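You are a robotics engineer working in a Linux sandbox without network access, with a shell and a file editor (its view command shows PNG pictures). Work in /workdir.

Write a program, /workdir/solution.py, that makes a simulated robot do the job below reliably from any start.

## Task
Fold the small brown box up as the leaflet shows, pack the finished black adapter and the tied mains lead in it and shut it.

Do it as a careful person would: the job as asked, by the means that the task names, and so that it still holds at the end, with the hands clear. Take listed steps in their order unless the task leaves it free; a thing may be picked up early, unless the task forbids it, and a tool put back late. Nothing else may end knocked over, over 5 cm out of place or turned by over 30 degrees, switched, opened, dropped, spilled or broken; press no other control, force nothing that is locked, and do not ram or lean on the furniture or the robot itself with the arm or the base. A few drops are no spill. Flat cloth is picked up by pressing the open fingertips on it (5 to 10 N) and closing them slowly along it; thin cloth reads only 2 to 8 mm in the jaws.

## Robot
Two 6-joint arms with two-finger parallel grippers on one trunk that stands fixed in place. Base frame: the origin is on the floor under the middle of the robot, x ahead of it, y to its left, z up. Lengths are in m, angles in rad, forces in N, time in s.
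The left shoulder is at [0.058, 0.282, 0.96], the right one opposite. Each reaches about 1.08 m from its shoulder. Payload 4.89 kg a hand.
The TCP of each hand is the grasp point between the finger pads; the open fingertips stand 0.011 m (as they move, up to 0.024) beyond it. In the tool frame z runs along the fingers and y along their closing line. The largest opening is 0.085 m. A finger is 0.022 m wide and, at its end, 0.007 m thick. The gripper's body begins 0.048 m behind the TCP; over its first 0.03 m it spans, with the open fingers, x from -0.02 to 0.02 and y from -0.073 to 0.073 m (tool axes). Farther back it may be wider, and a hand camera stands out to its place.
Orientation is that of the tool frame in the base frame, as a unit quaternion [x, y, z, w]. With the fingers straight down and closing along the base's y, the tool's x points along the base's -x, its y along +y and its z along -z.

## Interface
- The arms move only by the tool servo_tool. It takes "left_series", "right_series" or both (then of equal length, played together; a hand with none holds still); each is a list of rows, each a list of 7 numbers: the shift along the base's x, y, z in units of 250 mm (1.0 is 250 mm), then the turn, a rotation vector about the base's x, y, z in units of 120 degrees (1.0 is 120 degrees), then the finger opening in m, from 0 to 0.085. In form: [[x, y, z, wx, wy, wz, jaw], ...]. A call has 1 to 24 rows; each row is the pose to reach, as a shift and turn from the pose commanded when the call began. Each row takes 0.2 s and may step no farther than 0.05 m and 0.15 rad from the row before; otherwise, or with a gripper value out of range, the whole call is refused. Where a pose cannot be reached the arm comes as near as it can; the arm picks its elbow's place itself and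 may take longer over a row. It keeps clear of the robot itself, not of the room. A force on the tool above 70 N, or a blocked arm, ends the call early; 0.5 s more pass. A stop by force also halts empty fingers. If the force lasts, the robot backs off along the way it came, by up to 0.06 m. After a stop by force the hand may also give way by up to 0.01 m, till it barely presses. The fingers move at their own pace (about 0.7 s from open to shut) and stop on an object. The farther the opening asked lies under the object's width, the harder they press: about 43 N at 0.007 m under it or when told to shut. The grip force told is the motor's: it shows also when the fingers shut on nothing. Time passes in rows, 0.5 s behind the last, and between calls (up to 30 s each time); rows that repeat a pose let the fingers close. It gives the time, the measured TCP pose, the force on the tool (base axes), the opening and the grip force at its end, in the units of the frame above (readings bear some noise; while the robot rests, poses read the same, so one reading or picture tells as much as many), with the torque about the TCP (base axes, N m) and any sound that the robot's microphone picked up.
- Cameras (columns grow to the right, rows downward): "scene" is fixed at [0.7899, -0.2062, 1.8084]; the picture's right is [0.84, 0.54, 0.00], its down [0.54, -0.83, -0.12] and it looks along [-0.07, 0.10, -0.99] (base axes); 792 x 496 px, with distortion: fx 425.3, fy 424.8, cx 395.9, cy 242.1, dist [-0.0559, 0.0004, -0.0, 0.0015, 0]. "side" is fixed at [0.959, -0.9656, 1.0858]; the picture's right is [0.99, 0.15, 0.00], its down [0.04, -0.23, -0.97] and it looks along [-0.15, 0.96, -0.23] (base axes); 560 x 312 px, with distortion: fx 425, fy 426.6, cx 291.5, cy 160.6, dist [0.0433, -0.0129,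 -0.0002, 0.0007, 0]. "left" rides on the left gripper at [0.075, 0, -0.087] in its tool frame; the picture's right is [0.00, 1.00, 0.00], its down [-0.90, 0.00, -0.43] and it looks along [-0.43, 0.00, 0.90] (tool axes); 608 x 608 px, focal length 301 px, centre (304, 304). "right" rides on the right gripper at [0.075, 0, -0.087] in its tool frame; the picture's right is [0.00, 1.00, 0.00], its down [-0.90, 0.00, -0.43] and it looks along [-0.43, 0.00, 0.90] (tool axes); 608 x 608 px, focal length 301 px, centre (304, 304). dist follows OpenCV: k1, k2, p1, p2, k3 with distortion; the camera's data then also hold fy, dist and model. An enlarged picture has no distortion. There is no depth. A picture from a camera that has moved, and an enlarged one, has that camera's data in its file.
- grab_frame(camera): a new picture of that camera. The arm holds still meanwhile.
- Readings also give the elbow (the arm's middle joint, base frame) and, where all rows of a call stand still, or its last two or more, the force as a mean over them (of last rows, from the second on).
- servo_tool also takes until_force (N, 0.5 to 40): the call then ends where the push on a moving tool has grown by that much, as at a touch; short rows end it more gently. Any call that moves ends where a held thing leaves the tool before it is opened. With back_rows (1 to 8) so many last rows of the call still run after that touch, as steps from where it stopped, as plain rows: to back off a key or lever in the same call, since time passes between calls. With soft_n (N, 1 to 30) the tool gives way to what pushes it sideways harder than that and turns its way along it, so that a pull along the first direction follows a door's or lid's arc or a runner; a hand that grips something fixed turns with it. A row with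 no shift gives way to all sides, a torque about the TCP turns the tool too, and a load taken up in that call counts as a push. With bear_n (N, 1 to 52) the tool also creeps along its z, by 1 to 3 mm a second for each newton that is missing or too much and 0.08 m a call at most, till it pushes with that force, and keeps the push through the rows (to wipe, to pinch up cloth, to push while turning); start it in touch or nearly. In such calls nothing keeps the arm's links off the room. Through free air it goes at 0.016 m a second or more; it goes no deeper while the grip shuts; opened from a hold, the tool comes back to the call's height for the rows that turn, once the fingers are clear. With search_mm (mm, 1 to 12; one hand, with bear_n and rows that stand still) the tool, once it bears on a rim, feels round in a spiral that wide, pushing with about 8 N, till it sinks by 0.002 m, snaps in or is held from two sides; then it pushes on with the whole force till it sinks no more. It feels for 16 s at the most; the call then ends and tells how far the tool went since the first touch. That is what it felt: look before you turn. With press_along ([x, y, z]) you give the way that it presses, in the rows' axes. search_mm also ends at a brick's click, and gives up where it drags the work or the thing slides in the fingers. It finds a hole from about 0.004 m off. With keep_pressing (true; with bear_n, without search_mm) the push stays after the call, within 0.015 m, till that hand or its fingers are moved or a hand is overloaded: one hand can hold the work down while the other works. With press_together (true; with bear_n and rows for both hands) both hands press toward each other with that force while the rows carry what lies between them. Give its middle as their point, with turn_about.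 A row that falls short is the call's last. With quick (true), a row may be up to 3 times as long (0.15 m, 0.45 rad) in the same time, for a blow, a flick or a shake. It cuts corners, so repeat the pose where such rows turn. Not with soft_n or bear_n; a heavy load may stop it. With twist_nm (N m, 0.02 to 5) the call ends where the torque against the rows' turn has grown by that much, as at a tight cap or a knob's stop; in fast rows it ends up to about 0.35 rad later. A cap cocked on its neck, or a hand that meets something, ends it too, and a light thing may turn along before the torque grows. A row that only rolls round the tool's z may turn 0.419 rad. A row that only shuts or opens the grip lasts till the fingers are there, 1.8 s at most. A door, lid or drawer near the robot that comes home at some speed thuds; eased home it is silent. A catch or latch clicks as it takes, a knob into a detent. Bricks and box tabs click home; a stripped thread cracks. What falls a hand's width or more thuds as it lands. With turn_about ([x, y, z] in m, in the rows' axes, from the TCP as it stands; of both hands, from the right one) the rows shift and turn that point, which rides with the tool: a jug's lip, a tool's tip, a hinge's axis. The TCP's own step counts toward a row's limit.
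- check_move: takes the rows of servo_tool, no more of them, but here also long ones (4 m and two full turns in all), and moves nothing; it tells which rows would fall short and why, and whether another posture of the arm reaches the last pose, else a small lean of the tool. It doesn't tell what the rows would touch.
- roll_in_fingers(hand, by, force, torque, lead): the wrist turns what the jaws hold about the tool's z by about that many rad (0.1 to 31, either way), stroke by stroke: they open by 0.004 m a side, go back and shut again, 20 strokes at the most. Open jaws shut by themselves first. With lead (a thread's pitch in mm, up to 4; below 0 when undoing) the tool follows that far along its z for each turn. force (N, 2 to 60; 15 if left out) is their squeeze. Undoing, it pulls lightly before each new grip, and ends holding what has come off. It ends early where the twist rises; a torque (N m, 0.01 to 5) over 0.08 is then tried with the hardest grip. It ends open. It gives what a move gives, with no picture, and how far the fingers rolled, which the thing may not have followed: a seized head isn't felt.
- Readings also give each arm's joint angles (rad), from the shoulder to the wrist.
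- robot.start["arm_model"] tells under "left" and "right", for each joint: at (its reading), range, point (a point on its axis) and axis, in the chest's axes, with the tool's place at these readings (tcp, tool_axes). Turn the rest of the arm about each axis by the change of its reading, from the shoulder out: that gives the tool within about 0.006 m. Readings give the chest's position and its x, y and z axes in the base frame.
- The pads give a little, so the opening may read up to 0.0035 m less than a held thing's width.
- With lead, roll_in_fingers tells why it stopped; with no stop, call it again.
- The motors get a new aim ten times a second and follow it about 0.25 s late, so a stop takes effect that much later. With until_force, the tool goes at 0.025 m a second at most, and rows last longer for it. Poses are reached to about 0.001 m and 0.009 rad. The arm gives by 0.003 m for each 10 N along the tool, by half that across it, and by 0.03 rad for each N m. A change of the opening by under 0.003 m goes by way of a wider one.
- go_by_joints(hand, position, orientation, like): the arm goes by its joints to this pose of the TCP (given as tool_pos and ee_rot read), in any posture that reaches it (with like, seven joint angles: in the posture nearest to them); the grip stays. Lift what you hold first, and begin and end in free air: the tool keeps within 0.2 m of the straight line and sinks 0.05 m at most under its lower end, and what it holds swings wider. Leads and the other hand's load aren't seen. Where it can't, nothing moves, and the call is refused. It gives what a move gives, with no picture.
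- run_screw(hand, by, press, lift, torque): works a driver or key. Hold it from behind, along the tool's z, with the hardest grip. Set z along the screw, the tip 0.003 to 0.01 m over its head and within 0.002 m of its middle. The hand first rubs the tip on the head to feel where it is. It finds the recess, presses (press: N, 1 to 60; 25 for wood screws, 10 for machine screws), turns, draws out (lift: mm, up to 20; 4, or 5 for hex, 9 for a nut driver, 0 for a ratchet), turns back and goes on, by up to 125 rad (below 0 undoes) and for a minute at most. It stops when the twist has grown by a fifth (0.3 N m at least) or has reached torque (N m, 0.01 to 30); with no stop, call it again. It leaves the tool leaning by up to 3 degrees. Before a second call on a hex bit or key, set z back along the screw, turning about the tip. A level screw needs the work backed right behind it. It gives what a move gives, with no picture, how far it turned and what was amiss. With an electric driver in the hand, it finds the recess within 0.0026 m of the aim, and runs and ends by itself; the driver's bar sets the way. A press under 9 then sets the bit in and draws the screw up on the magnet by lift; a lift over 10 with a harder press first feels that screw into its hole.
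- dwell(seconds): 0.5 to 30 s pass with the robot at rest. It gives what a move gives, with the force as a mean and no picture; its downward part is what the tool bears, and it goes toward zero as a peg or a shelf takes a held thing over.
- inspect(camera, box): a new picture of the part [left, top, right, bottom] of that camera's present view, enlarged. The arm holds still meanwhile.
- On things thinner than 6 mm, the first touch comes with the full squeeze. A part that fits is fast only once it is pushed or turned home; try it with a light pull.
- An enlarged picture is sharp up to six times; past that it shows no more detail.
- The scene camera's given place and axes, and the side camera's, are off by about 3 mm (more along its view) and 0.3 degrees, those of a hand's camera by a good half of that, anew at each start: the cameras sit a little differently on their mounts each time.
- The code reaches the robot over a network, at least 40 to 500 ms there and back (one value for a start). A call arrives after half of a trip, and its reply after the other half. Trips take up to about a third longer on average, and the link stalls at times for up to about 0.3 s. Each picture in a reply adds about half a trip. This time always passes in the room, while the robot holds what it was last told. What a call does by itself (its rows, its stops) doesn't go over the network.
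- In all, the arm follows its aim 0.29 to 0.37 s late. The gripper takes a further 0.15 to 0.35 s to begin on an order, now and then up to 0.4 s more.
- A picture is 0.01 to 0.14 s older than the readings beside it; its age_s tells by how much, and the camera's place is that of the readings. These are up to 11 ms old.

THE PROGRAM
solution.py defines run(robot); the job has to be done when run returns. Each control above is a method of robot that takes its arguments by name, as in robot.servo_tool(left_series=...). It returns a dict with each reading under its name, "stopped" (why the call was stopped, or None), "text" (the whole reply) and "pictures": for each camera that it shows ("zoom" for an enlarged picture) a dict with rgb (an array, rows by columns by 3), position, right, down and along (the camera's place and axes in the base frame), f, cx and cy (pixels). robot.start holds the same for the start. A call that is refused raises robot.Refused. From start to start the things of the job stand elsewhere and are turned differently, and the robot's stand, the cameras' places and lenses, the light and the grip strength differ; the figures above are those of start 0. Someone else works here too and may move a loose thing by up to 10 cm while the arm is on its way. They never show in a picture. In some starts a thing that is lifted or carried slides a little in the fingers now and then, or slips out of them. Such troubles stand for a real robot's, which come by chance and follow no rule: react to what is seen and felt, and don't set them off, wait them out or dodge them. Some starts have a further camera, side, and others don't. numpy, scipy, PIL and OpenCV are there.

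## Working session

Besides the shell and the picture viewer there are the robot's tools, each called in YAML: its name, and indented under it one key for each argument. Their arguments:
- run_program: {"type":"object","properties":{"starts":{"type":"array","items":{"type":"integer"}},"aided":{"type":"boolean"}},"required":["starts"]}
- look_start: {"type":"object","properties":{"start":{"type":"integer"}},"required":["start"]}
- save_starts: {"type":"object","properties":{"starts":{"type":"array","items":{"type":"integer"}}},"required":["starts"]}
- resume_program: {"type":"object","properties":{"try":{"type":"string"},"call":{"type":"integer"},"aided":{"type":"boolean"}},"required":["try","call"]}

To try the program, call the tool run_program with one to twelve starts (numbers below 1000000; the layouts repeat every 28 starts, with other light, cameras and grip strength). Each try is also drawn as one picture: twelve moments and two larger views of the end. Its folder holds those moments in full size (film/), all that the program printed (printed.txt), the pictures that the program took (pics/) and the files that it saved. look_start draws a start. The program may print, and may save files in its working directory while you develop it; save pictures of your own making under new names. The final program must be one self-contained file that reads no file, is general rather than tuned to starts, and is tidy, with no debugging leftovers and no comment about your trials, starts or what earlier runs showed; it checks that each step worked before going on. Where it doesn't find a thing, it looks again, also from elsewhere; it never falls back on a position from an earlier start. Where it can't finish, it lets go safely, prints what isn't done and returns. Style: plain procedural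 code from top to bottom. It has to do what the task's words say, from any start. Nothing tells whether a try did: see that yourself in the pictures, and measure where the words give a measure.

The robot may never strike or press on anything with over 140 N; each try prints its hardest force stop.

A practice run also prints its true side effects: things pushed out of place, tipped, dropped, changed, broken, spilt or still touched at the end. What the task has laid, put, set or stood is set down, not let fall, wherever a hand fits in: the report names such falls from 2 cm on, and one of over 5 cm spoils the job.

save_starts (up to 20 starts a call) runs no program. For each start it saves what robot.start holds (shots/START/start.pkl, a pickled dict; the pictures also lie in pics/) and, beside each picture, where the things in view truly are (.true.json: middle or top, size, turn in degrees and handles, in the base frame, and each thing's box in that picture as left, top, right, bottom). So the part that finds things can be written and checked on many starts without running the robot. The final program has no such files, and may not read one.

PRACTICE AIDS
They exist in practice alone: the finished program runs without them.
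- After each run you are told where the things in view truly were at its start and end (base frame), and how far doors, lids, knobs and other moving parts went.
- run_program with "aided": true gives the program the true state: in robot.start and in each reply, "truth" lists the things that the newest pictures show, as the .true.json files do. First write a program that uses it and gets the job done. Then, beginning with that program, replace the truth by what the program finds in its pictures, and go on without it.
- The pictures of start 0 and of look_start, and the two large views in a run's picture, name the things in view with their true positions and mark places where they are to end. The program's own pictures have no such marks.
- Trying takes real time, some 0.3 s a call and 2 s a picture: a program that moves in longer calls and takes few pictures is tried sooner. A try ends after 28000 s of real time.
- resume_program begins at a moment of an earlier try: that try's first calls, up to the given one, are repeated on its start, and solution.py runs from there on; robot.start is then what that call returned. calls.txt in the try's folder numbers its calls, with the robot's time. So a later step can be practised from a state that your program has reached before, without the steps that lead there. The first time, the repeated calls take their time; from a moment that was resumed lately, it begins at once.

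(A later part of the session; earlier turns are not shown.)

```bash
cd /workdir && cat parts/70_carrying.py parts/80_planning.py parts/90_run.py dev.py b.sh sm.sh lg.sh
```

```text
# ---------------------------------------------------------------- carrying the adapter and the lead

def ways_to_carry(name, places):
    """The ways to take a thing from where it lies to one of some places."""
    for place, hand, camera in product(places, hands_by_nearness(job.things[name]), (0, 180)):
        grip, put = grip_pose(name, job.things[name], camera), grip_pose(name, place, camera)
        yield SimpleNamespace(hand=hand, poses=[hover_pose(grip), with_jaw(grip, grip[1] + 25), put, hover_pose(put)],
                              hold=None, grip=grip, put=put)


def draw_within_reach(name):
    """Where an upright hand can't reach a thing, rake it nearer with leaning fingers."""
    frame = job.things[name]
    room = max(map(room_of, ways_to_carry(name, [frame])))
    if room > 5:
        return
    hand = hands_by_nearness(frame)[0]
    line = shift(*frame[:3, 3]) @ turn("z", heading(job.shoulder[hand] - frame[:3, 3]))
    shape = thing_shape(name, np.linalg.inv(line) @ frame)
    behind = (shape[:, 0] - shape[:, 3]).min()
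    rakes = ([hand_pose(line, (x, 0, 17), camera, lean, jaw=25) for x in (behind - 45, behind + 25 - room)]
             for lean in (25, 35, 45, 52) for camera in (165, 195))
    rake = choose(SimpleNamespace(hand=hand, poses=poses, hold=None) for poses in rakes).poses
    travel({hand: rake[0], OTHER[hand]: resting_pose(OTHER[hand], rake)})
    if lower_until_touch(hand, rake[0], 5, 0) < 8:
        move(hand, rake[1], step=12)
    move(hand, (shift(*-20 * line[:3, 0]) @ job.aim[hand][0], 25))
    survey()


def pick_up(name, places):
    """Grip a thing so that it can be put at one of some places; gives the way chosen."""
    for _ in range(4):
        draw_within_reach(name)
        way = choose(ways_to_carry(name, places))
        hand, hover = way.hand, way.poses[0]
        travel({hand: hover, OTHER[hand]: resting_pose(OTHER[hand], way.poses)})
        if not look_closely(name, hand, job.things[name]):
            raise Setback(f"the {name} is no longer where it was")
        way = choose(ways_to_carry(name, places))
        if (way.hand == hand and np.linalg.norm((way.grip[0] - hover[0])[:2, 3]) < 20
                and np.linalg.norm(turn_between(way.grip[0], hover[0])) < 20):
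            break
    else:
        raise Setback(f"the {name} keeps changing its place")
    grip = way.poses[1]
    move(hand, with_jaw(hover_pose(grip), grip[1]), raised(grip, 50))
    if lower_until_touch(hand, grip, 6, 0) > 6:
        raise Setback(f"the fingers met something on their way down to the {name}")
    move(hand, with_jaw(grip, 0), rest=4)
    if abs(measured_pose(hand)[1] - THINGS[name].grip_width) > 8:
        raise Setback(f"the fingers did not close on the {name}")
    job.load = name
    return way


def set_down(hand, put):
    """Carry the load over a pose, lower it till it stands, and open; tells whether it got down there."""
    travel({hand: with_jaw(put, 0)})
    if lower_until_touch(hand, with_jaw(put, 0), 4, 4) > 14:
        return False
    job.load = None
    set_jaw(hand, put[1] + 7)
    move(hand, (job.aim[hand][0] @ shift(z=-75), job.aim[hand][1]), step=20)
    return True


def take_to(name, places):
    """Move a thing to one of some places; if it meets something there, put it back."""
    way = pick_up(name, places)
    if not set_down(way.hand, way.put):
        set_down(way.hand, way.grip)
        raise Setback(f"the {name} met something on its way down")
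    job.things[name] = way.put[0] @ np.linalg.inv(way.grip[0]) @ job.things[name]
    return way


def places_in_box(name, box):
    """The adapter goes in the middle and is then slid forward; the lead is leant in behind it."""
    lane = shift(0, 4, CARD) if name == "adapter" else shift(0, 37, CARD + 2) @ turn("x", -14)
    return [box @ lane @ turn("z", yaw) @ shift(-sum(THINGS[name].ends) / 2) for yaw in (0, 180)]


def ways_to_pack(name, box):
    return ways_to_carry(name, places_in_box(name, box))


def lies_in_box(name):
    """Whether a thing lies inside, clear of where the wings and the flap come down."""
    thing = THINGS[name]
    outline = lifted(rectangle(*thing.ends, -thing.grip_width / 2, thing.grip_width / 2), 0)
    x, y, _ = carry(np.linalg.inv(job.box) @ job.things[name], outline).T
    return abs(x).max() < 81 and y.min() > -52 and y.max() < 64


def pack(name, _way):
    way = take_to(name, places_in_box(name, job.box))
    hand = way.hand
    if name == "adapter":
        x, _, camera = within(job.box, way.put[0])
        move(hand, hand_pose(job.box, (x, 48, 85), camera), rest=3)
        if lower_until_touch(hand, hand_pose(job.box, (x, 48, 24), camera), 5, 0) < 6:
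            move(hand, hand_pose(job.box, (x, 22, 24), camera), step=5)
        move(hand, raised(job.aim[hand], 70))
    hover = hover_pose(hand_pose(job.box, (*within(job.box, way.put[0])[:2], 10), within(job.box, way.put[0])[2]))
    move(hand, hover, rest=4)
    if look_closely(name, hand, job.things[name]) and lies_in_box(name):
        job.packed.add(name)


# ---------------------------------------------------------------- making room for a step

ENOUGH_ROOM, GOOD_ROOM = 3.0, 12.0


def room_of(way):
    """The least room that both arms have in a way; fingers that work on the bench must be over it."""
    rooms = [room_for(way.hand, way.poses, way.hold)]
    if way.hold:
        rooms.append(room_for(OTHER[way.hand], [way.hold, raised(way.hold, 85)]))
        (start, _, _), (held, _, _) = carry(np.linalg.inv(job.bench), [tip_of(way.poses[0]), tip_of(way.hold)])
        rooms += [start + 8, held - 40]
    return min(rooms)


def choose(ways):
    way, room = first_with_room(ways, room_of, 25)
    if room < -5:
        raise Setback("the arms have no room for it")
    return way


def has_room(step, box, wanted):
    return any(room_of(way) >= wanted for way in step.ways(box))


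def pinch_pose(box, side, camera, jaw):
    """The fingers astride the middle of a raised side wall."""
    wall = box @ PANELS[side][1] @ turn("y", 90 - job.angles[side])
    return hand_pose(wall, (0, 0, 32), camera, jaw=jaw)


def slide_path(goal):
    """The box's frames on its way to a goal, drawn back from the leaflet where it would swing too near."""
    middle = shift(y=BLANK_MIDDLE)
    wanted = min(room_at_back(box_shape(job.box)), 10)
    path = []
    for share in np.linspace(0, 1, 9):
        box = between(job.box @ middle, goal @ middle, share) @ np.linalg.inv(middle)
        path.append(shift(*job.leaflet[:3, 0] * min(room_at_back(box_shape(box)) - wanted, 0)) @ box)
    return path


def ways_to_slide(path):
    sides = [side for side in ("left side", "right side") if job.angles.get(side, 0) > 70]
    for side, hand, camera in product(sides, HANDS, (90, 270)):
        yield SimpleNamespace(hand=hand, poses=[pinch_pose(box, side, camera, 0) for box in path], hold=None)


def best_place(steps):
    """The place on the bench at which the most of the coming steps can be done, or None."""
    spots = sorted(product((160, 170, 185, 200, 220), range(-150, 181, 30), range(-36, 37, 12)),
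                   key=lambda spot: np.linalg.norm(np.subtract(spot, (170, 0, 0)) * (2, 1, 4)))
    best, most = None, 0
    for wanted, (x, y, yaw) in product((GOOD_ROOM, ENOUGH_ROOM + 3), spots):
        if most == len(steps) or (best is not None and wanted < GOOD_ROOM):
            break
        box = job.bench @ placed(x, y, yaw + job.near + 180) @ shift(y=-BLANK_MIDDLE)
        if room_at_back(box_shape(box)) < 15 or not has_room(steps[most], box, wanted):
            continue
        count = next((number for number, step in enumerate(steps) if not has_room(step, box, wanted)), len(steps))
        if count > most and any(room_of(way) > ENOUGH_ROOM for way in ways_to_slide(slide_path(box)[::4])):
            best, most = box, count
    return best


def slide_box(path):
    """Pinch a side wall and slide the box along a path."""
    way = choose(ways_to_slide(path))
    hand, start = way.hand, with_jaw(way.poses[0], 26)
    travel({hand: start, OTHER[hand]: resting_pose(OTHER[hand], way.poses)})
    if lower_until_touch(hand, start, 5, 0) > 5:
        raise Setback("a finger came down on the side wall")
    set_jaw(hand, 0)
    move(hand, *way.poses, step=15)
    set_jaw(hand, 26)
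    move(hand, raised(job.aim[hand], 60))
    job.box = path[-1]


def space_for(steps, box):
    """What the box and the hands take up near the bench during some steps, as spheres."""
    spheres = [box_shape(box), lifted(carry(box, [(0, 0, 0), (0, 177, 0)]), 40)]
    for step in steps:
        way = first_with_room(step.ways(box), room_of, 25)[0]
        if way.hold:
            spheres += [arm_shape(way.hand, pose)[0] for pose in way.poses] + [arm_shape(OTHER[way.hand], way.hold)[0]]
    spheres = np.vstack(spheres)
    return spheres[spheres[:, 2] - spheres[:, 3] < job.bench[2, 3] + 80]


def parking_places(name, needed, needed_later):
    """Free places for a thing on the bench: those that stay free first, and then the nearest."""
    others = [thing_shape(other, frame) for other, frame in job.things.items() if other != name]
    taken, places = np.vstack([needed, *others]), []
    for x, y, yaw in product(range(60, 361, 25), range(-400, 401, 25), range(0, 360, 45)):
        place = job.bench @ placed(x, y, yaw)
        shape = thing_shape(name, place)
        depths, asides, _ = carry(np.linalg.inv(job.bench), shape[:, :3]).T
        if min(gap_between(shape, taken), room_at_back(shape) - 10, depths.min() - 15,
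               BENCH_LENGTH / 2 - 10 - abs(asides).max()) > 25:
            *offset, twist = within(job.things[name], place)
            cramped = max(25 - gap_between(shape, needed_later), 0)
            places.append((30 * cramped + np.hypot(*offset) + abs(twist), place))
    return [place for _, place in sorted(places, key=lambda pair: pair[0])]


def clear_space(needed, needed_later):
    """Put the loose things aside that lie in a space; tells whether any did."""
    in_the_way = [name for name in THINGS if name not in job.packed
                  and gap_between(thing_shape(name, job.things[name]), needed) < 10]
    for name in in_the_way:
        take_to(name, parking_places(name, needed, needed_later))
    return bool(in_the_way)


def make_room(steps):
    """Move the box if the arms can't do the next step where it is, and clear the space for that step."""
    if not has_room(steps[0], job.box, ENOUGH_ROOM) and any(ways_to_slide([job.box])):
        goal = best_place(steps)
        if goal is not None:
            swept = np.vstack([box_shape(box) for box in slide_path(goal)])
            if clear_space(swept, space_for(steps, goal)):
                survey()
            slide_box(slide_path(goal))
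            survey()
    if steps[0].folds and clear_space(space_for(steps[:1], job.box), space_for(steps, job.box)):
        survey()


# ---------------------------------------------------------------- the job

TRIES = 4


def new_step(title, ways, action, folds=None, packs=None):
    """A step; folds gives for some panels the angle expected afterward, and the least and most allowed."""
    return SimpleNamespace(title=title, ways=ways, action=action, folds=folds or {}, packs=packs)


def list_steps():
    steps = [new_step(f"fold up the {side} side", partial(ways_to_fold, f"{side} side"),
                      partial(fold_up, f"{side} side", 163),
                      {f"{side} side": (96, 84, 115), f"{side} front ear": (-30, -70, 30),
                       f"{side} back ear": (-30, -70, 30)}) for side in HANDS]
    steps += [new_step(f"turn in the {side} {name} ear", partial(ways_to_turn_ear, -LEFTWARD[side], end), turn_ear,
                       {f"{side} side": (92, 80, 115), f"{side} {name} ear": (90, 70, 120)})
              for name, end in (("front", FRONT), ("back", BACK)) for side in HANDS]
    steps += [new_step("roll the front wall over the ears", ways_to_roll_front_wall, roll_front_wall,
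                       {"front wall": (90, 80, 100), "wall top": (90, 0, 180), "inner wall": (90, 0, 180)}),
              new_step("raise the back wall", ways_to_raise_back_wall, raise_back_wall,
                       {"back wall": (33, 15, 70), "lid": (5, -20, 40), "flap": (15, -20, 70)}),
              new_step("lay the lid back", ways_to_lay_lid_back, lay_lid_back,
                       {"back wall": (3, -10, 12), "lid": (2, -15, 20)})]
    steps += [new_step(f"fold up the {panel}", partial(ways_to_fold, panel), partial(fold_up, panel, farthest),
                       {panel: (rest, rest - 10, rest + 20)})
              for panel, farthest, rest in (("left wing", 155, 93), ("right wing", 155, 93), ("flap", 125, 73))]
    steps += [new_step("stand the lid up", ways_to_stand_lid_up, stand_lid_up, {"back wall": (35, 18, 70)})]
    steps += [new_step(f"pack the {name}", partial(ways_to_pack, name), partial(pack, name), packs=name)
              for name in THINGS]
    steps += [new_step("shut the lid", ways_to_shut, shut_lid,
                       {"back wall": (90, 80, 100), "lid": (92, 84, 105), "flap": (95, 0, 180)})]
    return steps


def let_go():
    """Set down what is still held, open the fingers, and draw both hands back from the work."""
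    for hand in HANDS:
        if job.load and job.aim[hand][1] == 0 and measured_pose(hand)[1] > 10:
            lower_until_touch(hand, raised(job.aim[hand], job.bench[2, 3] - tip_of(job.aim[hand])[2]), 4, 0)
    job.load = None
    for hand in HANDS:
        if tip_of(job.aim[hand])[2] < job.bench[2, 3] + 220:
            width = measured_pose(hand)[1]
            if width > 0.8:
                set_jaw(hand, min(width + 12, 85))
            move(hand, (job.aim[hand][0] @ shift(z=-70), job.aim[hand][1]), step=15)


def carry_out(steps):
    """Do the first of the steps that are left, look whether it worked, and try again if it didn't."""
    step = steps[0]
    for _ in range(TRIES):
        try:
            make_room(steps)
            step.action(choose(step.ways(job.box)))
        except Setback as trouble:
            print(f"Trouble as I tried to {step.title}: {trouble}")
            let_go()
            survey(step.folds)
            continue
        job.angles.update({panel: expected for panel, (expected, _, _) in step.folds.items()})
        survey(step.folds)
        folds_hold = all(least <= job.angles[panel] <= most for panel, (_, least, most) in step.folds.items())
        if folds_hold and (step.packs is None or step.packs in job.packed):
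            return
    raise Setback(f"could not {step.title}")


def begin(robot):
    """Learn where the robot, the bench and the work are."""
    start = robot.start
    job.robot, job.reading, job.clicked, job.load = robot, start, False, None
    job.angles, job.things, job.packed = {}, {}, set()
    job.mount_error = {camera: np.eye(4) for camera in ("scene", *HANDS)}
    job.shoulder = {hand: np.add(start["arm_model"][hand]["point"][0], start["chest position"]) * 1000
                    for hand in HANDS}
    job.aim = {hand: measured_pose(hand) for hand in HANDS}
    find_workplace()
    lid_at_left = abs(within(job.bench, job.box)[2]) < 90
    job.hand_at = dict(zip((BACK, FRONT), HANDS if lid_at_left else HANDS[::-1]))
    job.near = 180 if lid_at_left else 0  # the heading toward the robot in the box frame
    feel_bench_height()
    calibrate_hand_cameras()
    survey()


def run(robot):
    steps = list_steps()
    try:
        begin(robot)
        steps[:2] = sorted(steps[:2], key=lambda step: -max(map(room_of, step.ways(job.box))))
        while steps:
            carry_out(steps)
            steps.pop(0)
        print("The box is folded, packed and shut.")
    except (Setback, robot.Refused) as trouble:
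        print(f"Stopped: {trouble}. Not done: {', '.join(step.title for step in steps)}.")

import pickle,traceback,builtins,time
np.set_printoptions(precision=1,suppress=True,linewidth=200)
def log(*a):
    with open('log.txt','a') as f: f.write(' '.join(('%.2f'%x if isinstance(x,float) else str(x)) for x in a)+'\n')
def print(*a): log('P',*a)
AB={'left side':'LS','right side':'RS','left front ear':'LF','right front ear':'RF','left back ear':'LB','right back ear':'RB','front wall':'FW','wall top':'WT','inner wall':'IW','back wall':'BW','lid':'LID','left lid wing':'LW','right lid wing':'RW','lid flap':'FL'}
TR={}; OA={}
def upd(r):
    for t in r.get('truth',[]): TR[t['name'].replace('small brown box ','')]=t
def dangs():
    o=[]
    for n,a in AB.items():
        if n in TR and abs(TR[n]['now']-OA.get(a,0))>=1: OA[a]=TR[n]['now']; o.append('%s=%.0f'%(a,OA[a]))
    return ' '.join(o)
class Spy:
    def __init__(s,r): s.r=r; s.start=r.start; s.Refused=r.Refused; s.n=0; upd(r.start)
    def __getattr__(s,k):
        def f(**kw):
            r=getattr(s.r,k)(**kw); s.n+=1; upd(r)
            st=[x for x in traceback.extract_stack()[:-1] if x.name not in('follow','move','<lambda>','look','wait','<listcomp>','carry_out','run')][-2:]
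            where='>'.join(x.name for x in st)
            if k in('grab_frame','inspect'):
                pickle.dump(dict(pic={c:{a:b for a,b in p.items()} for c,p in r['pictures'].items()},job={a:b for a,b in job.__dict__.items() if a!='robot'},truth=dict(TR),where=where),open('p%03d.pkl'%s.n,'wb'))
                log('   .',s.n,where,'pic',kw['camera'],dangs())
            elif k!='check_move':
                ex=' | '.join(l for l in r['text'].split('\n') if not l.startswith(('t:','left_','right_','chest','left joints','right joints','stops so')))[:170]
                o=''
                if 'as much as was asked' in ex and 'heard' not in r['text'] and 'leant' not in r['text']: ex=''; o='TOUCH'
                for h in HANDS:
                    if h+'_series' in kw and hasattr(job,'box'):
                        old=job.reading; job.reading=r; I=np.linalg.inv(job.box)
                        o+=' %s %s F%s j%.1f'%(h[0],carry(I,tip_of(measured_pose(h))),I[:3,:3]@force_on(h),measured_pose(h)[1]); job.reading=old
                log('   !' if ex else '   .',s.n,'%.0f'%r['t'],where,re.sub(r' +',' ',o),dangs(),ex)
            return r
        return f
def true_thing(T,n):
    t=T['finished black adapter' if n=='adapter' else 'tied mains lead']
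    return placed(t['centre'][0]*1000,t['centre'][1]*1000,t['yaw']+90*(n=='adapter'),740)@shift(13 if n=='adapter' else 8)
def true_box(T):
    M={'lid':(0,176.7),'lid flap':(0,259.2),'inner wall':(0,-150.2),'front wall':(0,-90),'back wall':(0,90.3)}
    A=[(0,0)];B=[T['small brown box']['centre'][:2]]
    for n,p in {'left side':(-86,0),'right side':(86,0),'back wall':(0,62.2),'front wall':(0,-62.2)}.items():
        if n in T: A.append(p);B.append(T[n]['pivot'][:2])
    for n,p in M.items():
        if n in T and T[n]['centre'][2]<0.743 and abs(T[n]['now'])<2: A.append(p);B.append(T[n]['centre'][:2])
    za=np.array(A)@[1,1j];zb=np.array(B)@[1000,1000j]
    a=np.angle(((zb-zb.mean())*np.conj(za-za.mean())).sum()); o=zb.mean()-za.mean()*np.exp(1j*a)
    return placed(o.real,o.imag,np.degrees(a),740)

def short(p): return AB.get(p.replace('wing','lid wing').replace('flap','lid flap'),p)
_lb=locate_box
def locate_box(views,panels=()):
    ok=_lb(views,panels)
    if 'small brown box' in TR:
        e=np.array(within(true_box(TR),job.box)); true={a:TR[n]['now'] for n,a in AB.items() if n in TR}
        log('S','' if ok else 'NOTSEEN','%.2f'%fit_box(views,job.box,job.angles)[0],re.sub(' +',' ',str(e)),*['%s=%.0f(%.0f)'%(short(p),true.get(short(p),-999),job.angles.get(p,0)) for p in list(PANELS)[1:] if p in panels or abs(true.get(short(p),0)-job.angles.get(p,0))>9])
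    else: log('S','' if ok else 'NOTSEEN',*['%s(%.0f)'%(short(p),job.angles.get(p,0)) for p in panels])
    return ok
def wrapped(n,tag):
    g=globals()[n]
    def f(*a):
        r=g(*a); log(*tag(r,*a)); return r
    globals()[n]=f
def terr(n): return np.array(within(true_thing(TR,n),job.things[n])).round() if TR and n in job.things else ''
wrapped('look_closely',lambda r,n,*a:('C',n,r,terr(n)))
wrapped('slide_box',lambda r,p:('B slid to',np.array(within(job.bench,job.box@shift(y=52))).round()))
wrapped('take_to',lambda r,n,p:('T',n,r.hand,np.array(within(job.box,job.things[n])).round()))
wrapped('carry_out',lambda r,s:('D %.0f'%job.reading['t'],s[0].title))
_run=run
def run(robot):
    try: _run(Spy(robot))
    except Exception: log(traceback.format_exc())
#!/bin/bash
# dev build: parts 1-8 + given run + spy
cat parts/[1-8]*.py ${1:--} dev.py > solution.py; python3 -m py_compile solution.py
#!/bin/bash
# summary of runs NNN
date +%T
for d in /workdir/runs/$1*; do echo "== $(basename $d)"; grep -v '^   \.' $d/log.txt | grep -v 'turn_ear.*left the tool' | cut -c1-${2:-210} | awk '{ if ($1=="D"||$1=="P") print $0; else printf "%s | ", $0 } END {print ""}'; done
#!/bin/bash
d=$(ls -d /workdir/runs/$1* | sort -t/ -k4 -n | tail -1); date +%T; echo $d; cat $(find $d -name log.txt)
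```

```bash
cd /workdir && cat parts/40_vision.py parts/50_survey.py off.py
```

```text
# ---------------------------------------------------------------- pictures

USUAL_BENCH_HEIGHT = 740.0  # only where the search begins; the height is then measured
BENCH_LENGTH = 916.0
ROWS_ABOVE_FINGERS = 325
BETWEEN_OPEN_FINGERS = np.s_[ROWS_ABOVE_FINGERS:440, 210:398]
CAMERA_MOUNT = shift(75, 0, -87) @ turn("y", -25.5) @ turn("z", 90)
BALL = np.array([(*polar(np.cos(rise), angle), np.sin(rise))
                 for rise in (-1.2, -0.6, 0, 0.6, 1.2) for angle in range(0, 360, 30)])


def make_view(camera, picture):
    """A picture with its camera's frame, its brown parts, and the parts that no arm hides."""
    frame = np.eye(4)
    frame[:3] = np.array([picture["right"], picture["down"], picture["along"],
                          np.multiply(picture["position"], 1000)]).T
    if camera in HANDS:
        frame = measured_pose(camera)[0] @ CAMERA_MOUNT
    rgb = picture["rgb"].astype(np.float32)
    red, green, blue = np.moveaxis(cv2.GaussianBlur(rgb, (0, 0), 0.7), 2, 0)
    view = SimpleNamespace(
        camera=camera, frame=frame, rgb=rgb, warmth=red - blue, tint=(red - blue) / (red + blue + 20),
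        focal=np.array([picture["f"], picture.get("fy", picture["f"])]),
        centre=np.array([picture["cx"], picture["cy"]]) - 0.5,
        distortion=picture.get("dist", np.zeros(5)), free=np.ones(rgb.shape[:2], np.uint8))
    view.brown = ((view.tint > 0.085) & (red > green)).astype(np.uint8)
    for hand in HANDS:
        if hand == camera:
            view.free[ROWS_ABOVE_FINGERS:] = 0
            view.free[BETWEEN_OPEN_FINGERS] = measured_pose(hand)[1] > 80
            continue
        for sphere in arm_shape(hand, measured_pose(hand))[0]:
            shell = sphere[:3] + (sphere[3] + 6) * BALL
            if carry(np.linalg.inv(frame), shell)[:, 2].min() > 20:
                paint(view.free, cv2.convexHull(project(view, shell).astype(np.float32))[:, 0], 0)
    return view


def look(camera):
    return make_view(camera, job.robot.grab_frame(camera=camera)["pictures"][camera])


def project(view, points):
    local = carry(np.linalg.inv(view.frame @ job.mount_error[view.camera]), points)
    x, y = np.moveaxis(local[..., :2] / np.maximum(local[..., 2:], 1), -1, 0)
    k1, k2, p1, p2, _ = view.distortion
    square = np.minimum(x * x + y * y, 2)
    gain = 1 + k1 * square + k2 * square ** 2
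    bent = np.stack([x * gain + 2 * p1 * x * y + p2 * (square + 2 * x * x),
                     y * gain + 2 * p2 * x * y + p1 * (square + 2 * y * y)], axis=-1)
    return bent * view.focal + view.centre


def paint(image, polygon, value):
    cv2.fillPoly(image, [np.round(polygon.clip(-9999, 9999) * 16).astype(np.int32)], value, shift=4)


def sample(image, pixels):
    return cv2.remap(image.astype(np.float32), pixels.astype(np.float32), None, cv2.INTER_LINEAR)


def grid(x0, x1, y0, y1, cell):
    """Points of a frame's plane; rows run along y, columns along x."""
    return lifted(np.dstack(np.meshgrid(np.arange(x0, x1, cell), np.arange(y0, y1, cell))), 0)


def from_above(views, images, points):
    """The mean of what the views show at some points, and whether any of them shows each."""
    total = weight = 0
    for view, image in zip(views, images):
        pixels = project(view, points)
        shown = sample(view.free, pixels) > 0.99
        total, weight = total + sample(image, pixels) * shown, weight + shown
    return (total / np.maximum(weight, 1)).astype(np.float32), weight > 0


def best_match(image, points, patches, yaw_step):
    """Where the edges of some (polygon, shade) patches fit a top view best: the score, the frame."""
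    cell, fine = points[0, 1, 0] - points[0, 0, 0], 6
    half = int(max(np.linalg.norm(polygon, axis=1).max() for polygon, _ in patches) / cell) + 4
    slopes = np.array(np.gradient(cv2.GaussianBlur(image, (0, 0), 1)))
    slopes /= np.hypot(ndimage.maximum_filter(np.hypot(*slopes), 3), 0.08)
    best = (-1.0, None)
    for yaw in np.arange(0, 360, yaw_step):
        pattern = np.zeros((2 * half * fine + 1,) * 2, np.float32)
        for polygon, shade in patches:
            paint(pattern, (polygon @ turn("z", -yaw)[:2, :2] / cell + half) * fine, shade)
        edges = np.array(np.gradient(cv2.GaussianBlur(pattern, (0, 0), 0.6 * fine)[::fine, ::fine]))
        score = sum(cv2.filter2D(slope, -1, edge, borderType=cv2.BORDER_CONSTANT)
                    for slope, edge in zip(slopes, edges)) / np.hypot(*edges).sum()
        if score.max() > best[0]:
            best = score.max(), shift(*points.reshape(-1, 3)[score.argmax()]) @ turn("z", yaw)
    return best


# ---------------------------------------------------------------- finding the box

def search_box(views, plane, points):
    """How well the box's footprint is seen among some points of a plane, and its rough frame."""
    brown, shown = from_above(views, [view.brown for view in views], carry(plane, points))
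    brown[~shown] = 0.3
    footprint = [(outline[:, :2] * 0.985, 1) for outline in panel_outlines(np.eye(4), job.angles)]
    score, frame = best_match(brown, points, footprint, 4)
    return score, plane @ frame


def silhouette(view, box, angles):
    mask = np.zeros(view.free.shape, np.uint8)
    for outline in panel_outlines(box, angles):
        paint(mask, project(view, outline), 1)
    return mask


def match_edges(view, box, angles, reach):
    """Pair points on the box's expected outline with the card's edges in a picture."""
    numbers, points, directions = FINE_RIM

    def shown(flat_points):
        return project(view, folded(box, angles, numbers, flat_points))

    pixels = shown(points)
    normals = (shown(points + directions) - pixels)[:, ::-1] * (1, -1)
    normals /= np.linalg.norm(normals, axis=1, keepdims=True) + 1e-9
    probes = pixels[:, None] + normals[:, None] * np.array([-5, -2.5, 2.5, 5])[:, None]
    outward = sample(silhouette(view, box, angles), probes) @ (0.5, 0.5, -0.5, -0.5)
    sought = (abs(outward) > 0.95) & (sample(view.free, probes).min(axis=1) > 0.99)
    normals *= np.sign(outward)[:, None]
    outer_face = np.sign(((shown(points + (0, 0, 1)) - pixels) * normals).sum(axis=1))
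    points = points + np.outer(outer_face, (0, 0, CARD / 2))
    pixels = shown(points)
    steps = np.arange(-reach - 2, reach + 2.01, 0.25)
    rays = pixels[:, None] + normals[:, None] * steps[:, None]
    fall = -ndimage.gaussian_filter1d(sample(view.warmth, rays), 3, order=1, mode="nearest") * 4
    fall *= sample(view.brown, rays + 3 * normals[:, None]) < 0.5
    offsets = steps[fall.argmax(axis=1)]
    found = sought & (fall.max(axis=1) > 4) & (abs(offsets) <= reach)
    return SimpleNamespace(view=view, sought=sought.sum(), numbers=numbers[found], points=points[found],
                           normals=normals[found], pixels=(pixels + normals * offsets[:, None])[found])


def fit_box(views, box, angles, free_height=False, calibrate=False):
    """Refine the box's frame and its folds' angles on its outline, with the cameras' mounts if asked.

    Gives the share of the outline that agrees, the frame and the angles."""
    cameras = sorted({view.camera for view in views}) if calibrate else []

    def changed(values):
        place, bends, errors = np.split(values, (4, 4 + len(angles)))
        for camera, error in zip(cameras, errors.reshape(-1, 6)):
            error = error * (1 if camera in HANDS else 2)
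            job.mount_error[camera] = shift(*error[:3] * 1.7) @ turn_by_vector(error[3:] * 0.17)
        return (box @ placed(*place[:3], place[3] * free_height),
                {name: angle + 2 * bend for (name, angle), bend in zip(angles.items(), bends)})

    def misses(values):
        state = changed(values)
        return np.concatenate([((project(match.view, folded(*state, match.numbers, match.points))
                                 - match.pixels) * match.normals).sum(axis=1) for match in matches])

    def costs(values):
        miss = misses(values)
        return np.r_[miss / (1 + (4 * miss / reach) ** 2) ** 0.4, values[:4] / 100, values[4:]]

    values = np.zeros(4 + len(angles) + 6 * len(cameras))
    for reach in (10, 5, 2.5):
        matches = [match_edges(view, *changed(values), reach) for view in views]
        values = least_squares(costs, values, max_nfev=15, xtol=1e-3).x
    return (abs(misses(values)) < 1.5).sum() / max(sum(match.sought for match in matches), 60), *changed(values)


def estimate_fold(views, box, angles, panel):
    """The angle of one fold that fits the brown in the views best; in doubt, the one expected."""
    def misfit(angle):
        wrong = sum(((silhouette(view, box, {**angles, panel: angle}) ^ view.brown) & view.free).sum()
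                    for view in views)
        return wrong + 4 * abs(angle - expected)

    expected = angles.get(panel, 0)
    return min([expected, *range(-60 if panel.endswith("ear") else 0, 121, 6)], key=misfit)


# ---------------------------------------------------------------- finding the bench and the leaflet

def strongest_line(points, weights, headings, lowest, highest):
    """The line that gathers the most weight: its length, its normal's heading, its distance."""
    lines = []
    for angle in headings:
        sums, edges = np.histogram(points @ polar(1, angle), np.arange(lowest, highest, 2.0), weights=weights)
        sums = ndimage.gaussian_filter1d(sums, 1.2)
        lines.append((sums.max(), angle, edges[sums.argmax()] + 1))
    return max(lines)


def find_bench(views):
    """Find the bench by its thin brown rim, and the foot of the leaflet on it."""
    middle = shift(*carry(job.box, (0, BLANK_MIDDLE, 0)))
    plane = grid(-750, 750, -750, 750, 2.5)
    light, shown = from_above(views, [view.rgb.min(axis=2) for view in views], carry(middle, plane))
    tint, _ = from_above(views, [view.tint for view in views], carry(middle, plane))
    blank = np.zeros(shown.shape, np.uint8)
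    for outline in panel_outlines(np.linalg.inv(middle) @ job.box, {}):
        paint(blank, (outline[:, :2] + 750) / 2.5, 1)
    usable = ndimage.binary_erosion(shown & (blank == 0), iterations=3)

    rim = np.minimum(cv2.morphologyEx(tint, cv2.MORPH_TOPHAT, np.ones((7, 7))) * 10, 1) * usable
    spots, weights = plane[rim > 0.3][:, :2], rim[rim > 0.3]
    length, yaw, front = strongest_line(spots, weights, np.arange(-75, 75, 0.25), -270, -20)
    job.bench = middle @ turn("z", yaw) @ shift(front)
    inside = abs(spots @ polar(1, yaw) - front - 250) < 230
    ends = [strongest_line(spots[inside], weights[inside], [yaw + 90], *span)
            for span in ((-720, -260), (260, 720))]
    clearer_end = max(ends)[2]
    job.bench = job.bench @ shift(y=clearer_end - np.sign(clearer_end) * BENCH_LENGTH / 2)

    rise = np.dstack(np.gradient(cv2.GaussianBlur(light, (0, 0), 1))[::-1]) @ polar(1, yaw) * usable
    spots = carry(np.linalg.inv(job.bench) @ middle, plane[rise > 10])[:, :2]
    width, yaw, depth = strongest_line(spots, rise[rise > 10] / 20, np.arange(-15, 15, 0.5), 300, 440)
    along = spots[abs(spots @ polar(1, yaw) - depth) < 3] @ polar(1, yaw + 90)
    centres = np.arange(-250, 250, 5)
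    counts = (abs(along - centres[:, None]) < LEAFLET_WIDTH / 2).sum(axis=1)
    job.leaflet = job.bench @ turn("z", yaw) @ shift(depth, centres[counts >= counts.max() - 2].mean())
    return min(length / 2, max(ends)[0], width) > 25


# ---------------------------------------------------------------- finding the adapter and the lead

# A thing's frame has its origin under the place where it is gripped, and x along its length.
# Its marks are the light and dark patches that it shows from above, at the height marks_at.
THINGS = {
    "adapter": SimpleNamespace(
        ends=(-74, 52), width=58, height=47, grip_width=58, grip_height=14, marks_at=33,
        marks=[(rectangle(-52, 52, -28, 28), -0.12), (rectangle(-41, 33, -26, -7), -0.25),
               (rectangle(-4.7, -0.9, -27, 28), 0.4), (rectangle(4.5, 43, -2, 26), 0.8)]),
    "lead": SimpleNamespace(
        ends=(-68, 54), width=28, height=30, grip_width=22, grip_height=7, marks_at=20,
        marks=[(rectangle(-52, -18, -14, 14), -0.8), (rectangle(-18, 41, -11, 11), -0.8),
               (rectangle(41, 54, -7, 7), -0.8), (rectangle(2, 6, -11, 11), 1.2)]),
}


def search_thing(name, view, points, yaw_step):
    """How well a thing's marks are seen among some points of the bench, and its frame."""
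    thing = THINGS[name]
    places = carry(job.bench, points + (0, 0, thing.marks_at))
    light, shown = from_above([view], [cv2.GaussianBlur(view.rgb.mean(axis=2), (0, 0), 0.6)], places)
    depth, aside, _ = np.moveaxis(carry(np.linalg.inv(job.leaflet), places), 2, 0)
    shown &= (points[..., 0] > 0) & ((depth < -12) | (abs(aside) > LEAFLET_WIDTH / 2 + 15))
    if name == "lead" and "adapter" in job.things:
        along, across, _ = np.moveaxis(carry(np.linalg.inv(job.things["adapter"]), places), 2, 0)
        shown &= (abs(along) > 60) | (abs(across) > 36)
    if not shown.any():
        return 0.0, None
    shade = np.log((light + 5) / (np.median(light[shown]) + 5)).clip(-1.2, 1.2) * shown
    score, frame = best_match(shade, points, thing.marks, yaw_step)
    return score, job.bench @ frame


# ---------------------------------------------------------------- looking the bench over

# Places to look from: depth on the bench, distance from its middle, roll away from the robot.
LOOKOUTS = [(225, 220, 0), (290, 330, 0), (160, 130, 0), (160, 350, 0), (290, 130, 0)]
CALIBRATION_LOOKOUTS = [(200, 150, 100), (225, 150, -45), LOOKOUTS[0]]
LOOKOUT_HEIGHT = 330.0


def lookout_pose(hand, depth, aside, roll, height=LOOKOUT_HEIGHT):
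    """A hand's pose at a lookout, or as near to it as the arm has room for."""
    side = LEFTWARD[hand]
    offsets = sorted(product((0, -30, 30, -60, 60, -90), (0, -40, 40, -80, -120)), key=np.linalg.norm)
    poses = (hand_pose(job.bench, (depth + deeper, side * max(aside + wider, 110), height), 180 - side * roll, jaw=85)
             for deeper, wider in offsets)
    return first_with_room(poses, lambda pose: room_for(hand, [pose]), 20)[0]


def look_from(*lookout):
    travel({hand: lookout_pose(hand, *lookout) for hand in HANDS})
    return [look(hand) for hand in HANDS]


def resting_pose(hand, other_poses):
    """A pose for an idle hand that leaves the other arm room."""
    poses = (lookout_pose(hand, depth, aside, 0) for aside in (220, 330, 450) for depth in (225, 130, 310))
    return first_with_room(poses, lambda pose: room_for(OTHER[hand], other_poses, pose),
                           min(30, room_for(OTHER[hand], other_poses)))[0]


def locate_box(views, panels=()):
    """Measure the box's place and its folds, the panels named being in doubt; tells whether it was seen."""
    agreement, box, _ = fit_box(views, job.box, job.angles)
    if agreement < 0.7:
        found = search_box(views, job.bench, grid(-150, 520, -600, 600, 5))[1]
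        box = max((agreement, box), fit_box(views, found, job.angles), key=lambda fit: fit[0])[1]
    angles = dict(job.angles)
    for panel in panels:
        angles[panel] = estimate_fold(views, box, angles, panel)
    agreement, box, angles = fit_box(views, box, angles)
    if agreement > 0.65:
        job.box, job.angles = box, angles
    return agreement > 0.65


def sight_thing(name, views, near=None, span=100, cell=2.5):
    """The best sighting (score, frame) of a thing: near a frame, or anywhere on the bench."""
    points = grid(-40, 500, -580, 560, cell)
    if near is not None:
        x, y, _ = within(job.bench, near)
        points = grid(x - span, x + span, y - span, y + span, cell)
    return max((search_thing(name, view, points, 2 * cell) for view in views), key=lambda sighting: sighting[0])


def grip_pose(name, frame, camera):
    return hand_pose(frame, (0, 0, THINGS[name].grip_height), camera, jaw=THINGS[name].grip_width)


def hands_by_nearness(frame):
    return HANDS if within(job.bench, frame)[1] > 0 else HANDS[::-1]


def look_closely(name, hand, frame):
    """Look for a thing under a hand that hovers over it; tells whether it is there."""
    score, frame = sight_thing(name, [look(hand)], frame, 160, 1.5)
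    if score > 0.42:
        job.things[name] = frame
    return score > 0.42


def hover_pose(grip):
    return with_jaw(raised(grip, 100), 85)


def locate_thing(name, views):
    """Find a loose thing where it last was, else anywhere; a doubtful sighting gets a close look."""
    last = job.things.pop(name, None)
    if last is not None:
        score, frame = sight_thing(name, views, last)
        if score > 0.33 and np.linalg.norm((frame - last)[:2, 3]) < 22:
            job.things[name] = last
            return True
    score, frame = sight_thing(name, views)
    if score > 0.5:
        job.things[name] = frame
    elif score > 0.33:
        hovers = [(hand, hover_pose(grip_pose(name, frame, camera)))
                  for hand in hands_by_nearness(frame) for camera in (0, 180, 90, 270)]
        (hand, hover), room = first_with_room(hovers, lambda choice: room_for(choice[0], choice[1:]), 15)
        if room > 0:
            travel({hand: hover, OTHER[hand]: resting_pose(OTHER[hand], [hover])})
            look_closely(name, hand, frame)
    return name in job.things


def survey(panels=()):
    """Find the box and the loose things, from one lookout after another."""
    box_seen, missing = False, [name for name in THINGS if name not in job.packed]
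    for number, lookout in enumerate(LOOKOUTS):
        views = look_from(*lookout)
        box_seen = box_seen or locate_box(views, panels)
        if number and missing:
            views.append(look("scene"))
        missing = [name for name in missing if not locate_thing(name, views)]
        if box_seen and not missing:
            return
    raise Setback(f"the {missing[0] if box_seen else 'box'} was not found")


def find_workplace():
    """Find the blank, the bench and the leaflet; where the arms hide them, move the arms and look again."""
    for inward, sideways in ((0, 0), (100, 120), (0, -200)):
        if inward or sideways:
            follow({hand: [(shift(-inward, LEFTWARD[hand] * sideways, 60) @ job.aim[hand][0], 85)] for hand in HANDS})
        views = [look(camera) for camera in ("scene", *HANDS)]
        found = search_box(views, shift(z=USUAL_BENCH_HEIGHT), grid(-200, 1500, -1300, 1300, 6))[1]
        agreement, job.box, _ = fit_box(views, found, {}, free_height=True, calibrate=True)
        if agreement > 0.7 and find_bench(views[:1]):
            return
    raise Setback("the blank and the bench were not found")


def feel_bench_height():
    """Touch the middle of the blank, and correct the heights that the pictures gave."""
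    poses = [(hand, hand_pose(job.box, (0, BLANK_MIDDLE, CARD), job.near)) for hand in HANDS]
    hand, pose = max(poses, key=lambda choice: room_for(choice[0], choice[1:]))
    travel({hand: pose, OTHER[hand]: resting_pose(OTHER[hand], [pose])})
    error = lower_until_touch(hand, pose, 4, 15)
    if abs(error) > 12:
        raise Setback("the blank was not felt where it was seen")
    job.box, job.bench, job.leaflet = (shift(z=error) @ frame for frame in (job.box, job.bench, job.leaflet))


def calibrate_hand_cameras():
    """Find how the cameras sit on the hands, from views of the flat blank at several rolls."""
    for _ in range(3):
        views = [view for lookout in CALIBRATION_LOOKOUTS for view in look_from(*lookout)]
        locate_box(views[-2:])
        agreement, box, _ = fit_box(views, job.box, {}, calibrate=True)
        if agreement > 0.8:
            job.box = box
            return
    raise Setback("the views of the blank don't agree")


import glob,time,sys,pickle
from lay import truth,start
exec(compile(''.join(open(f).read() for f in sorted(glob.glob('parts/[1-8]*.py'))),'sol','exec'))
np.set_printoptions(precision=1,suppress=True,linewidth=200)
def setup(i):
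    s=start(i); job.reading=s; job.mount_error={c:np.eye(4) for c in('left','right','scene')}
    job.shoulder={h:(np.array(s['arm_model'][h]['point'][0])+s['chest position'])*1000 for h in HANDS}
    return s
def load(f):
    d=pickle.load(open(f,'rb')); job.__dict__.update(d['job']); c,p=list(d['pic'].items())[0]
    v=make_view(d.get('camera',c),p); v.truth=d['truth']; v.where=d['where']; return v
def true_thing(T,n):
    t=T['finished black adapter' if n=='adapter' else 'tied mains lead']
    return placed(t['centre'][0]*1000,t['centre'][1]*1000,t['yaw']+90*(n=='adapter'),740)@shift(13 if n=='adapter' else 8)
def true_box(T):
    M={'lid':(0,176.7),'lid flap':(0,259.2),'inner wall':(0,-150.2),'front wall':(0,-90),'back wall':(0,90.3)}
    A=[(0,0)];B=[T['small brown box']['centre'][:2]]
    for n,p in {'left side':(-86,0),'right side':(86,0),'back wall':(0,62.2),'front wall':(0,-62.2)}.items():
        if n in T: A.append(p);B.append(T[n]['pivot'][:2])
    for n,p in M.items():
        if n in T and T[n]['centre'][2]<0.743 and abs(T[n]['now'])<2: A.append(p);B.append(T[n]['centre'][:2])
    za=np.array(A)@[1,1j];zb=np.array(B)@[1000,1000j]
    a=np.angle(((zb-zb.mean())*np.conj(za-za.mean())).sum()); o=zb.mean()-za.mean()*np.exp(1j*a)
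    return placed(o.real,o.imag,np.degrees(a),740)
```

```bash
cd /workdir && awk '/D 299/{f=1} f{print} /did not click/{exit}' runs/027_start8/log.txt | cut -c1-200; grep -n "def front" -A48 src/prim1.py | head -120
```

```text
D 299 turn in the right back ear
   . 111 304 take_places>travel  l [ 1. 45.1 88.1] F[ 0.8 -0.1 0.5] j0.1 r [ 1.1 -197.1 30.8] F[ 0.3 -0.5 1. ] j0.0  
   . 112 309 take_places>lower_until_touch TOUCH l [-1.1 45.1 4.5] F[-0.3 -1.6 1.8] j0.1 RB=90 
   . 113 310 roll_front_wall>take_places  l [-1.3 45.1 3.9] F[-4.7 4. 14. ] j0.1  
   . 114 311 roll_front_wall>scoop  r [ 0.9 -196.2 4.5] F[-0.5 0.1 0. ] j0.0  
   . 115 313 roll_front_wall>scoop  r [ 0.3 -189. 0.7] F[-0.7 -1. 0.2] j0.0  
   . 116 314 roll_front_wall>scoop  r [ 0.5 -188.9 0.4] F[-2.5 -5.8 1. ] j0.0  
   . 117 316 roll_front_wall>scoop  r [ 0.3 -180.1 30.8] F[ 2.5 -6.2 2.4] j0.0 WT=16 IW=17 
   . 118 318 roll_front_wall>scoop  r [ -1.4 -192.4 2.8] F[ 0.3 0.5 -0.3] j0.0 WT=1 IW=2 
   . 119 320 roll_front_wall>scoop  r [ -0.1 -164.5 41.1] F[ -6.1 -15.1 19.3] j0.0 WT=3 IW=53 
   . 120 323 f>roll_front_wall  r [ -0.6 -72.4 41.1] F[-0.7 -0.7 0.3] j0.0 FW=7 WT=11 IW=132 
   . 121 328 f>roll_front_wall   
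   . 122 332 f>roll_front_wall  r [ -0.2 -168.7 58.9] F[-0.5 -0.6 -0.7] j50.1 FW=0 WT=3 IW=77 
   . 123 335 f>roll_front_wall  r [ -0.1 -52. 70.1] F[ 0.4 -0.5 0.5] j50.1 WT=5 IW=103 
   . 124 341 f>roll_front_wall  r [ 0.1 -51. 11.1] F[ 1.2 0. -1.1] j26.1 FW=2 WT=3 IW=77 
   . 125 343 f>roll_front_wall  r [ -0.2 -61.1 10.9] F[-0.3 -0.8 -0.6] j0.2  
   . 126 346 f>roll_front_wall  r [ -0.8 -60.8 4.7] F[0.2 0.1 0.8] j6.0  
   . 127 347 f>roll_front_wall  r [ 0.6 -59.2 76. ] F[-0.8 0.9 0.4] j20.0  
   . 128 349 f>roll_front_wall  r [ 0.4 -59. 76.3] F[ 0.2 -0.1 -0.1] j0.0  
   . 129 352 f>roll_front_wall  r [ -0.3 -61.3 52.2] F[-0.6 0.6 -0.5] j0.0  
   . 130 353 f>roll_front_wall  r [ -1.6 -60.3 79. ] F[-0.2 -0.2 -1.2] j0.0  
P Trouble as I tried to roll the front wall over the ears: the tabs did not click into the floor
27:def front1(h):
28-    def B(y,z,l=0): return P(0,y,z,orient(270,270,l),0,at=(-11,0,0))
29-    move(**{h:[B(-186,90),B(-186,6)]})
30-    def a1(a,R=56.2,l=0): return B(-120.4-R*np.cos(D(a)),0.3+R*np.sin(D(a)),l)
31-    def a2(a,R,l): return B(-63-R*np.cos(D(a)),R*np.sin(D(a)),l)
32-    move(**{h:[B(-186,0.4)]*2+[a1(0)]},step=0.003,v='preload')
33-    move(**{h:[a1(a) for a in (2,5,9,14)]+[a1(20,l=5),a1(26,l=12),a1(32,l=19),a1(37,55,26)]},v='lift')
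34-    move(**{h:[a1(40,51,33),a1(42,45,40),a1(42,38,40)]},v='under')
35-    move(**{h:[a2(a,R,40) for a,R in ((25,90),(33,85),(42,75),(52,62),(62,50),(75,46),(90,46))]},v='90')
36-    dwell(5)
37-    move(**{h:[a2(60,46,40),B(-170,40,40)]},v='rel')
38:def front2(h):
39-    def O(l): return orient(180,270,l)
40-    def C(z,l,j,y=-63): return P(0,y,z,O(l),j,at=(0,-j/2,0))    # pad corner of the outer finger
41-    move(**{h:C(36,60,50,-180)},v='spun')
42-    move(**{h:[C(36,60,50,-120),C(44,60,50,-85),C(48,60,50)]},step=0.015,v='up')
43-    for z,l,j in ((47,40,50),(44,25,48),(38,12,44),(28,0,36),(21,0,24),(21,0,14),(21,0,9),(21,0,6)):
44-        move(**{h:C(z,l,j)},step=0.004,hold=1,v=j)
45-        if j in(44,6): zoom('side',(0,-50,40),130)
46-        if force(h)[2]>25: break
47-    move(**{h:[S.cmd[h][:2]+(S.cmd[h][2]+0.02,)]*3},v='open')
48-    up(h,0.07); print(angs())
49-def edge_pose(px,py,out,cam):
50-    u=np.array([np.cos(D(out)),np.sin(D(out))]); sg=-11 if (cam-out)%360==0 else 11
51-    def E(a,R,l=0,dz=0):
52-        d=R*np.cos(D(a)); return P(px+u[0]*d,py+u[1]*d,0.3+dz+R*np.sin(D(a)),orient(cam,out,l),0,at=(sg,0,0))
53-    return E
54-def scoop(h,E,R,z0=90):
55-    move(**{h:[E(0,R+8,dz=z0),E(0,R+8,dz=6)]})
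56-    r=R-2
57-    move(**{h:[E(0,R+8)]*2+[E(0,r)]},step=0.003,v='preload')
58-    move(**{h:[E(a,r) for a in (2,5,9,14)]+[E(20,r,5),E(26,r,12),E(32,r,19),E(38,r-.5,25),E(44,r-2,25)]},v='lift')
59-    move(**{h:[E(48,r-5,25),E(52,r-9,25),E(55,r-13,25)]},v='under')
60-def overfold(h,px,py,out,cam,R,amax,hold_s):
61-    E=edge_pose(px,py,out,cam); scoop(h,E,R); r=R-14
62-    move(**{h:[E(65,r,18),E(75,r,10),E(85,r,4)]+[E(a,r,0,dz=1.2) for a in list(range(100,amax,12))+[amax]]},v='over')
63-    dwell(hold_s); print('   held',dangs(),force(h))
64-    move(**{h:[E(a,r) for a in range(amax-15,55,-18)]+[E(55,r,dz=55)]},v='rel')
65:def front1(h):
66-    scoop(h,edge_pose(0,-120.4,270,270),57.9)
67-    E=edge_pose(0,-63,270,270)
68-    move(**{h:[E(a,R,40) for a,R in ((28,88),(35,84),(42,75),(52,62),(62,50),(75,46),(90,46))]},v='90')
69-    dwell(5)
70-    move(**{h:[E(60,46,40),E(20,115,40)]},v='rel')
71:def front2(h):
72-    def O(l): return orient(180,270,l)
73-    def C(z,l,j,y=-63): return P(0,y,z,O(l),j,at=(0,-j/2,0))    # pad corner of the outer finger
74-    move(**{h:C(36,60,50,-180)},v='spun')
75-    move(**{h:[C(36,60,50,-120),C(44,60,50,-85),C(48,60,50)]},step=0.015,v='up')
76-    for z,l,j in ((47,40,50),(44,25,48),(38,12,44),(28,0,36),(25,0,24),(25,0,14),(25,0,9),(25,0,6),(23,0,6),(21,0,6),(19,0,6)):
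77-        move(**{h:C(z,l,j)},step=0.004,hold=1,v=j)
78-        if force(h)[2]>25: break
79-    zoom('side',(0,-50,40),130)
80-    move(**{h:[S.cmd[h][:2]+(S.cmd[h][2]+0.02,)]*3},v='open')
81-    up(h,0.07); print(angs())
82-class Fail(Exception): pass
83-def need(n,lo,hi):
84-    if not lo<=S.T[n]['now']<=hi: print('FAIL',n,angs()); raise Fail()
85-def scoop(h,E,R,z0=90):
86-    r=R-2
87-    move(**{h:[E(0,R+8,dz=z0),E(0,R+8,dz=6)]})
88-    move(**{h:[E(0,R+6,-2,-0.3)]*2+[E(0,r,-2,-0.8)]},step=0.003,v='preload')
89-    move(**{h:[E(a,r,-2,-0.8) for a in (2,6,12,20,28,34)]},v='lift1')
90-    move(**{h:[E(0,R+2,0,26),E(0,R+4,0,12),E(0,R+3,0,0),E(0,R+3,0,0)]},v='back')
91-    move(**{h:[E(0,r),E(0,r),E(3,r,4),E(7,r,12),E(12,r,20),E(18,r,28),E(25,r-1,32),E(32,r-3,32)]},v='lift2')
92-    move(**{h:[E(40,r-6,32),E(48,r-10,30),E(55,r-13,25)]},v='under')
93:def front3(h):
94-    def O(l): return orient(180,270,l)
95-    def C(z,l,j,y=-63): return P(0,y,z,O(l),j,at=(0,-j/2,0))
96-    def G(z,j,w): return P(0,-63+w/2,z,O(0),j)
97-    move(**{h:[C(22,0,32),C(15,0,29),C(9,0,27)]},step=0.004,hold=1,v='low')
98-    move(**{h:[G(9,18,22),G(9,12,19),G(9.5,6,15),G(10,0,11),G(10,0,7),G(10,0,6)]},hold=3,v='shut')
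99-    print(S.last[h+'_gripper_force'])
100-    move(**{h:[G(10,6,6.4)]*3},v='ease')
101-    move(**{h:[G(8,6,6.4),G(6,6,6.4),G(4,6,6.4)]},v='down')
102-    move(**{h:[G(6,20,6.4)]*3},v='open')
103-    up(h,0.07); print(angs())
104-def back1(h):
105-    scoop(h,edge_pose(0,235.4,90,90),49.1)
106-    E=edge_pose(0,63,90,90)
107-    move(**{h:[E(a,R,l) for a,R,l in ((12,194,35),(18,192,40),(28,185,40))]},v='28')
108-    move(**{h:[E(a,R,40) for a,R in ((36,150),(42,110),(48,80),(56,60),(65,50),(77,46),(90,46))]},v='90')
109-    move(**{h:[E(60,46,40),E(30,100,40),E(22,210,40)]},v='rel')
110-def back1(h):
111-    scoop(h,edge_pose(0,235.4,90,90),49.1)
112-    E=edge_pose(0,63,90,90)
113-    move(**{h:[E(a,R,l) for a,R,l in ((12,194,35),(20,195,40),(28,196,40))]},v='28')
114-    move(**{h:[E(a,197,40) for a in (36,45)]},v='45')
115-    move(**{h:[E(a,197,30) for a in (55,65,75,85,92)]},v='92')
116-    move(**{h:[E(a,197,30) for a in (98,104)]},v='104')
117-    move(**{h:[E(a,197,40) for a in (90,75,60,45,35)]+[E(35,250,40)]},v='rel')
118-def scoop(h,E,R,z0=90):
119-    r=R-2
120-    move(**{h:[E(0,R+8,dz=z0),E(0,R+8,dz=6)]})
121-    move(**{h:[E(0,R+6,-2,-0.3)]*2+[E(0,r,-2,-0.6)]},step=0.003,v='preload')
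122-    u=S.R.inv().apply(E(0,R+1)[0]-E(0,R)[0])*1000
123-    for k in range(4):
124-        f=force(h); net=f@u-0.7*max(0,f[2])
125-        if net>4: break
126-        r-=min(2,(6-net)/2.5); move(**{h:E(0,r,-2,-0.6)},v='more')
127-    move(**{h:[E(a,r,-2,-0.8) for a in (2,6,12,20,28,34)]},v='lift1')
128-    move(**{h:[E(0,R+2,0,26),E(0,R+4,0,12),E(0,R+3,0,0.5),E(0,R+3,0,0.5)]},v='back')
129-    move(**{h:[E(8,r+1,0,-6.5)]+[E(a,r+1,l,-7) for a,l in ((12,2),(18,5),(25,8),(32,10),(40,10))]},v='lift2')
130-    move(**{h:[E(46,r-8,10),E(55,r-12,10)]},v='under')
131-def overfold(h,px,py,out,cam,R,amax,hold_s):
132-    E=edge_pose(px,py,out,cam); scoop(h,E,R); r=R-14
133-    move(**{h:[E(65,r,8),E(75,r,5),E(85,r,2)]+[E(a,r,0,dz=1.2) for a in list(range(100,amax,12))+[amax]]},v='over')
134-    dwell(hold_s); print('   held',dangs(),force(h))
135-    move(**{h:[E(a,r) for a in range(amax-15,55,-18)]+[E(55,r,dz=55)]},v='rel')
136-def pack(h,name,y,zg,w):
137-    t=S.T[name]; c=S.R.inv().apply(np.array(t['centre'])-S.O)*1000; yaw=t['yaw']-S.R.as_euler('xyz',degrees=True)[2]
138-    if t['size'][0]<t['size'][1]: yaw+=90
139-    cam=(yaw+90)%180-90+180; o=orient(cam); print(name,c,cam)
140-    move(**{h:[P(c[0],c[1],130,o,85),P(c[0],c[1],70,o,85),P(c[0],c[1],zg,o,85)]},v='at')
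141-    move(**{h:[P(c[0],c[1],zg,o,w)[:2]+(0,)]*5},v='grip')
```

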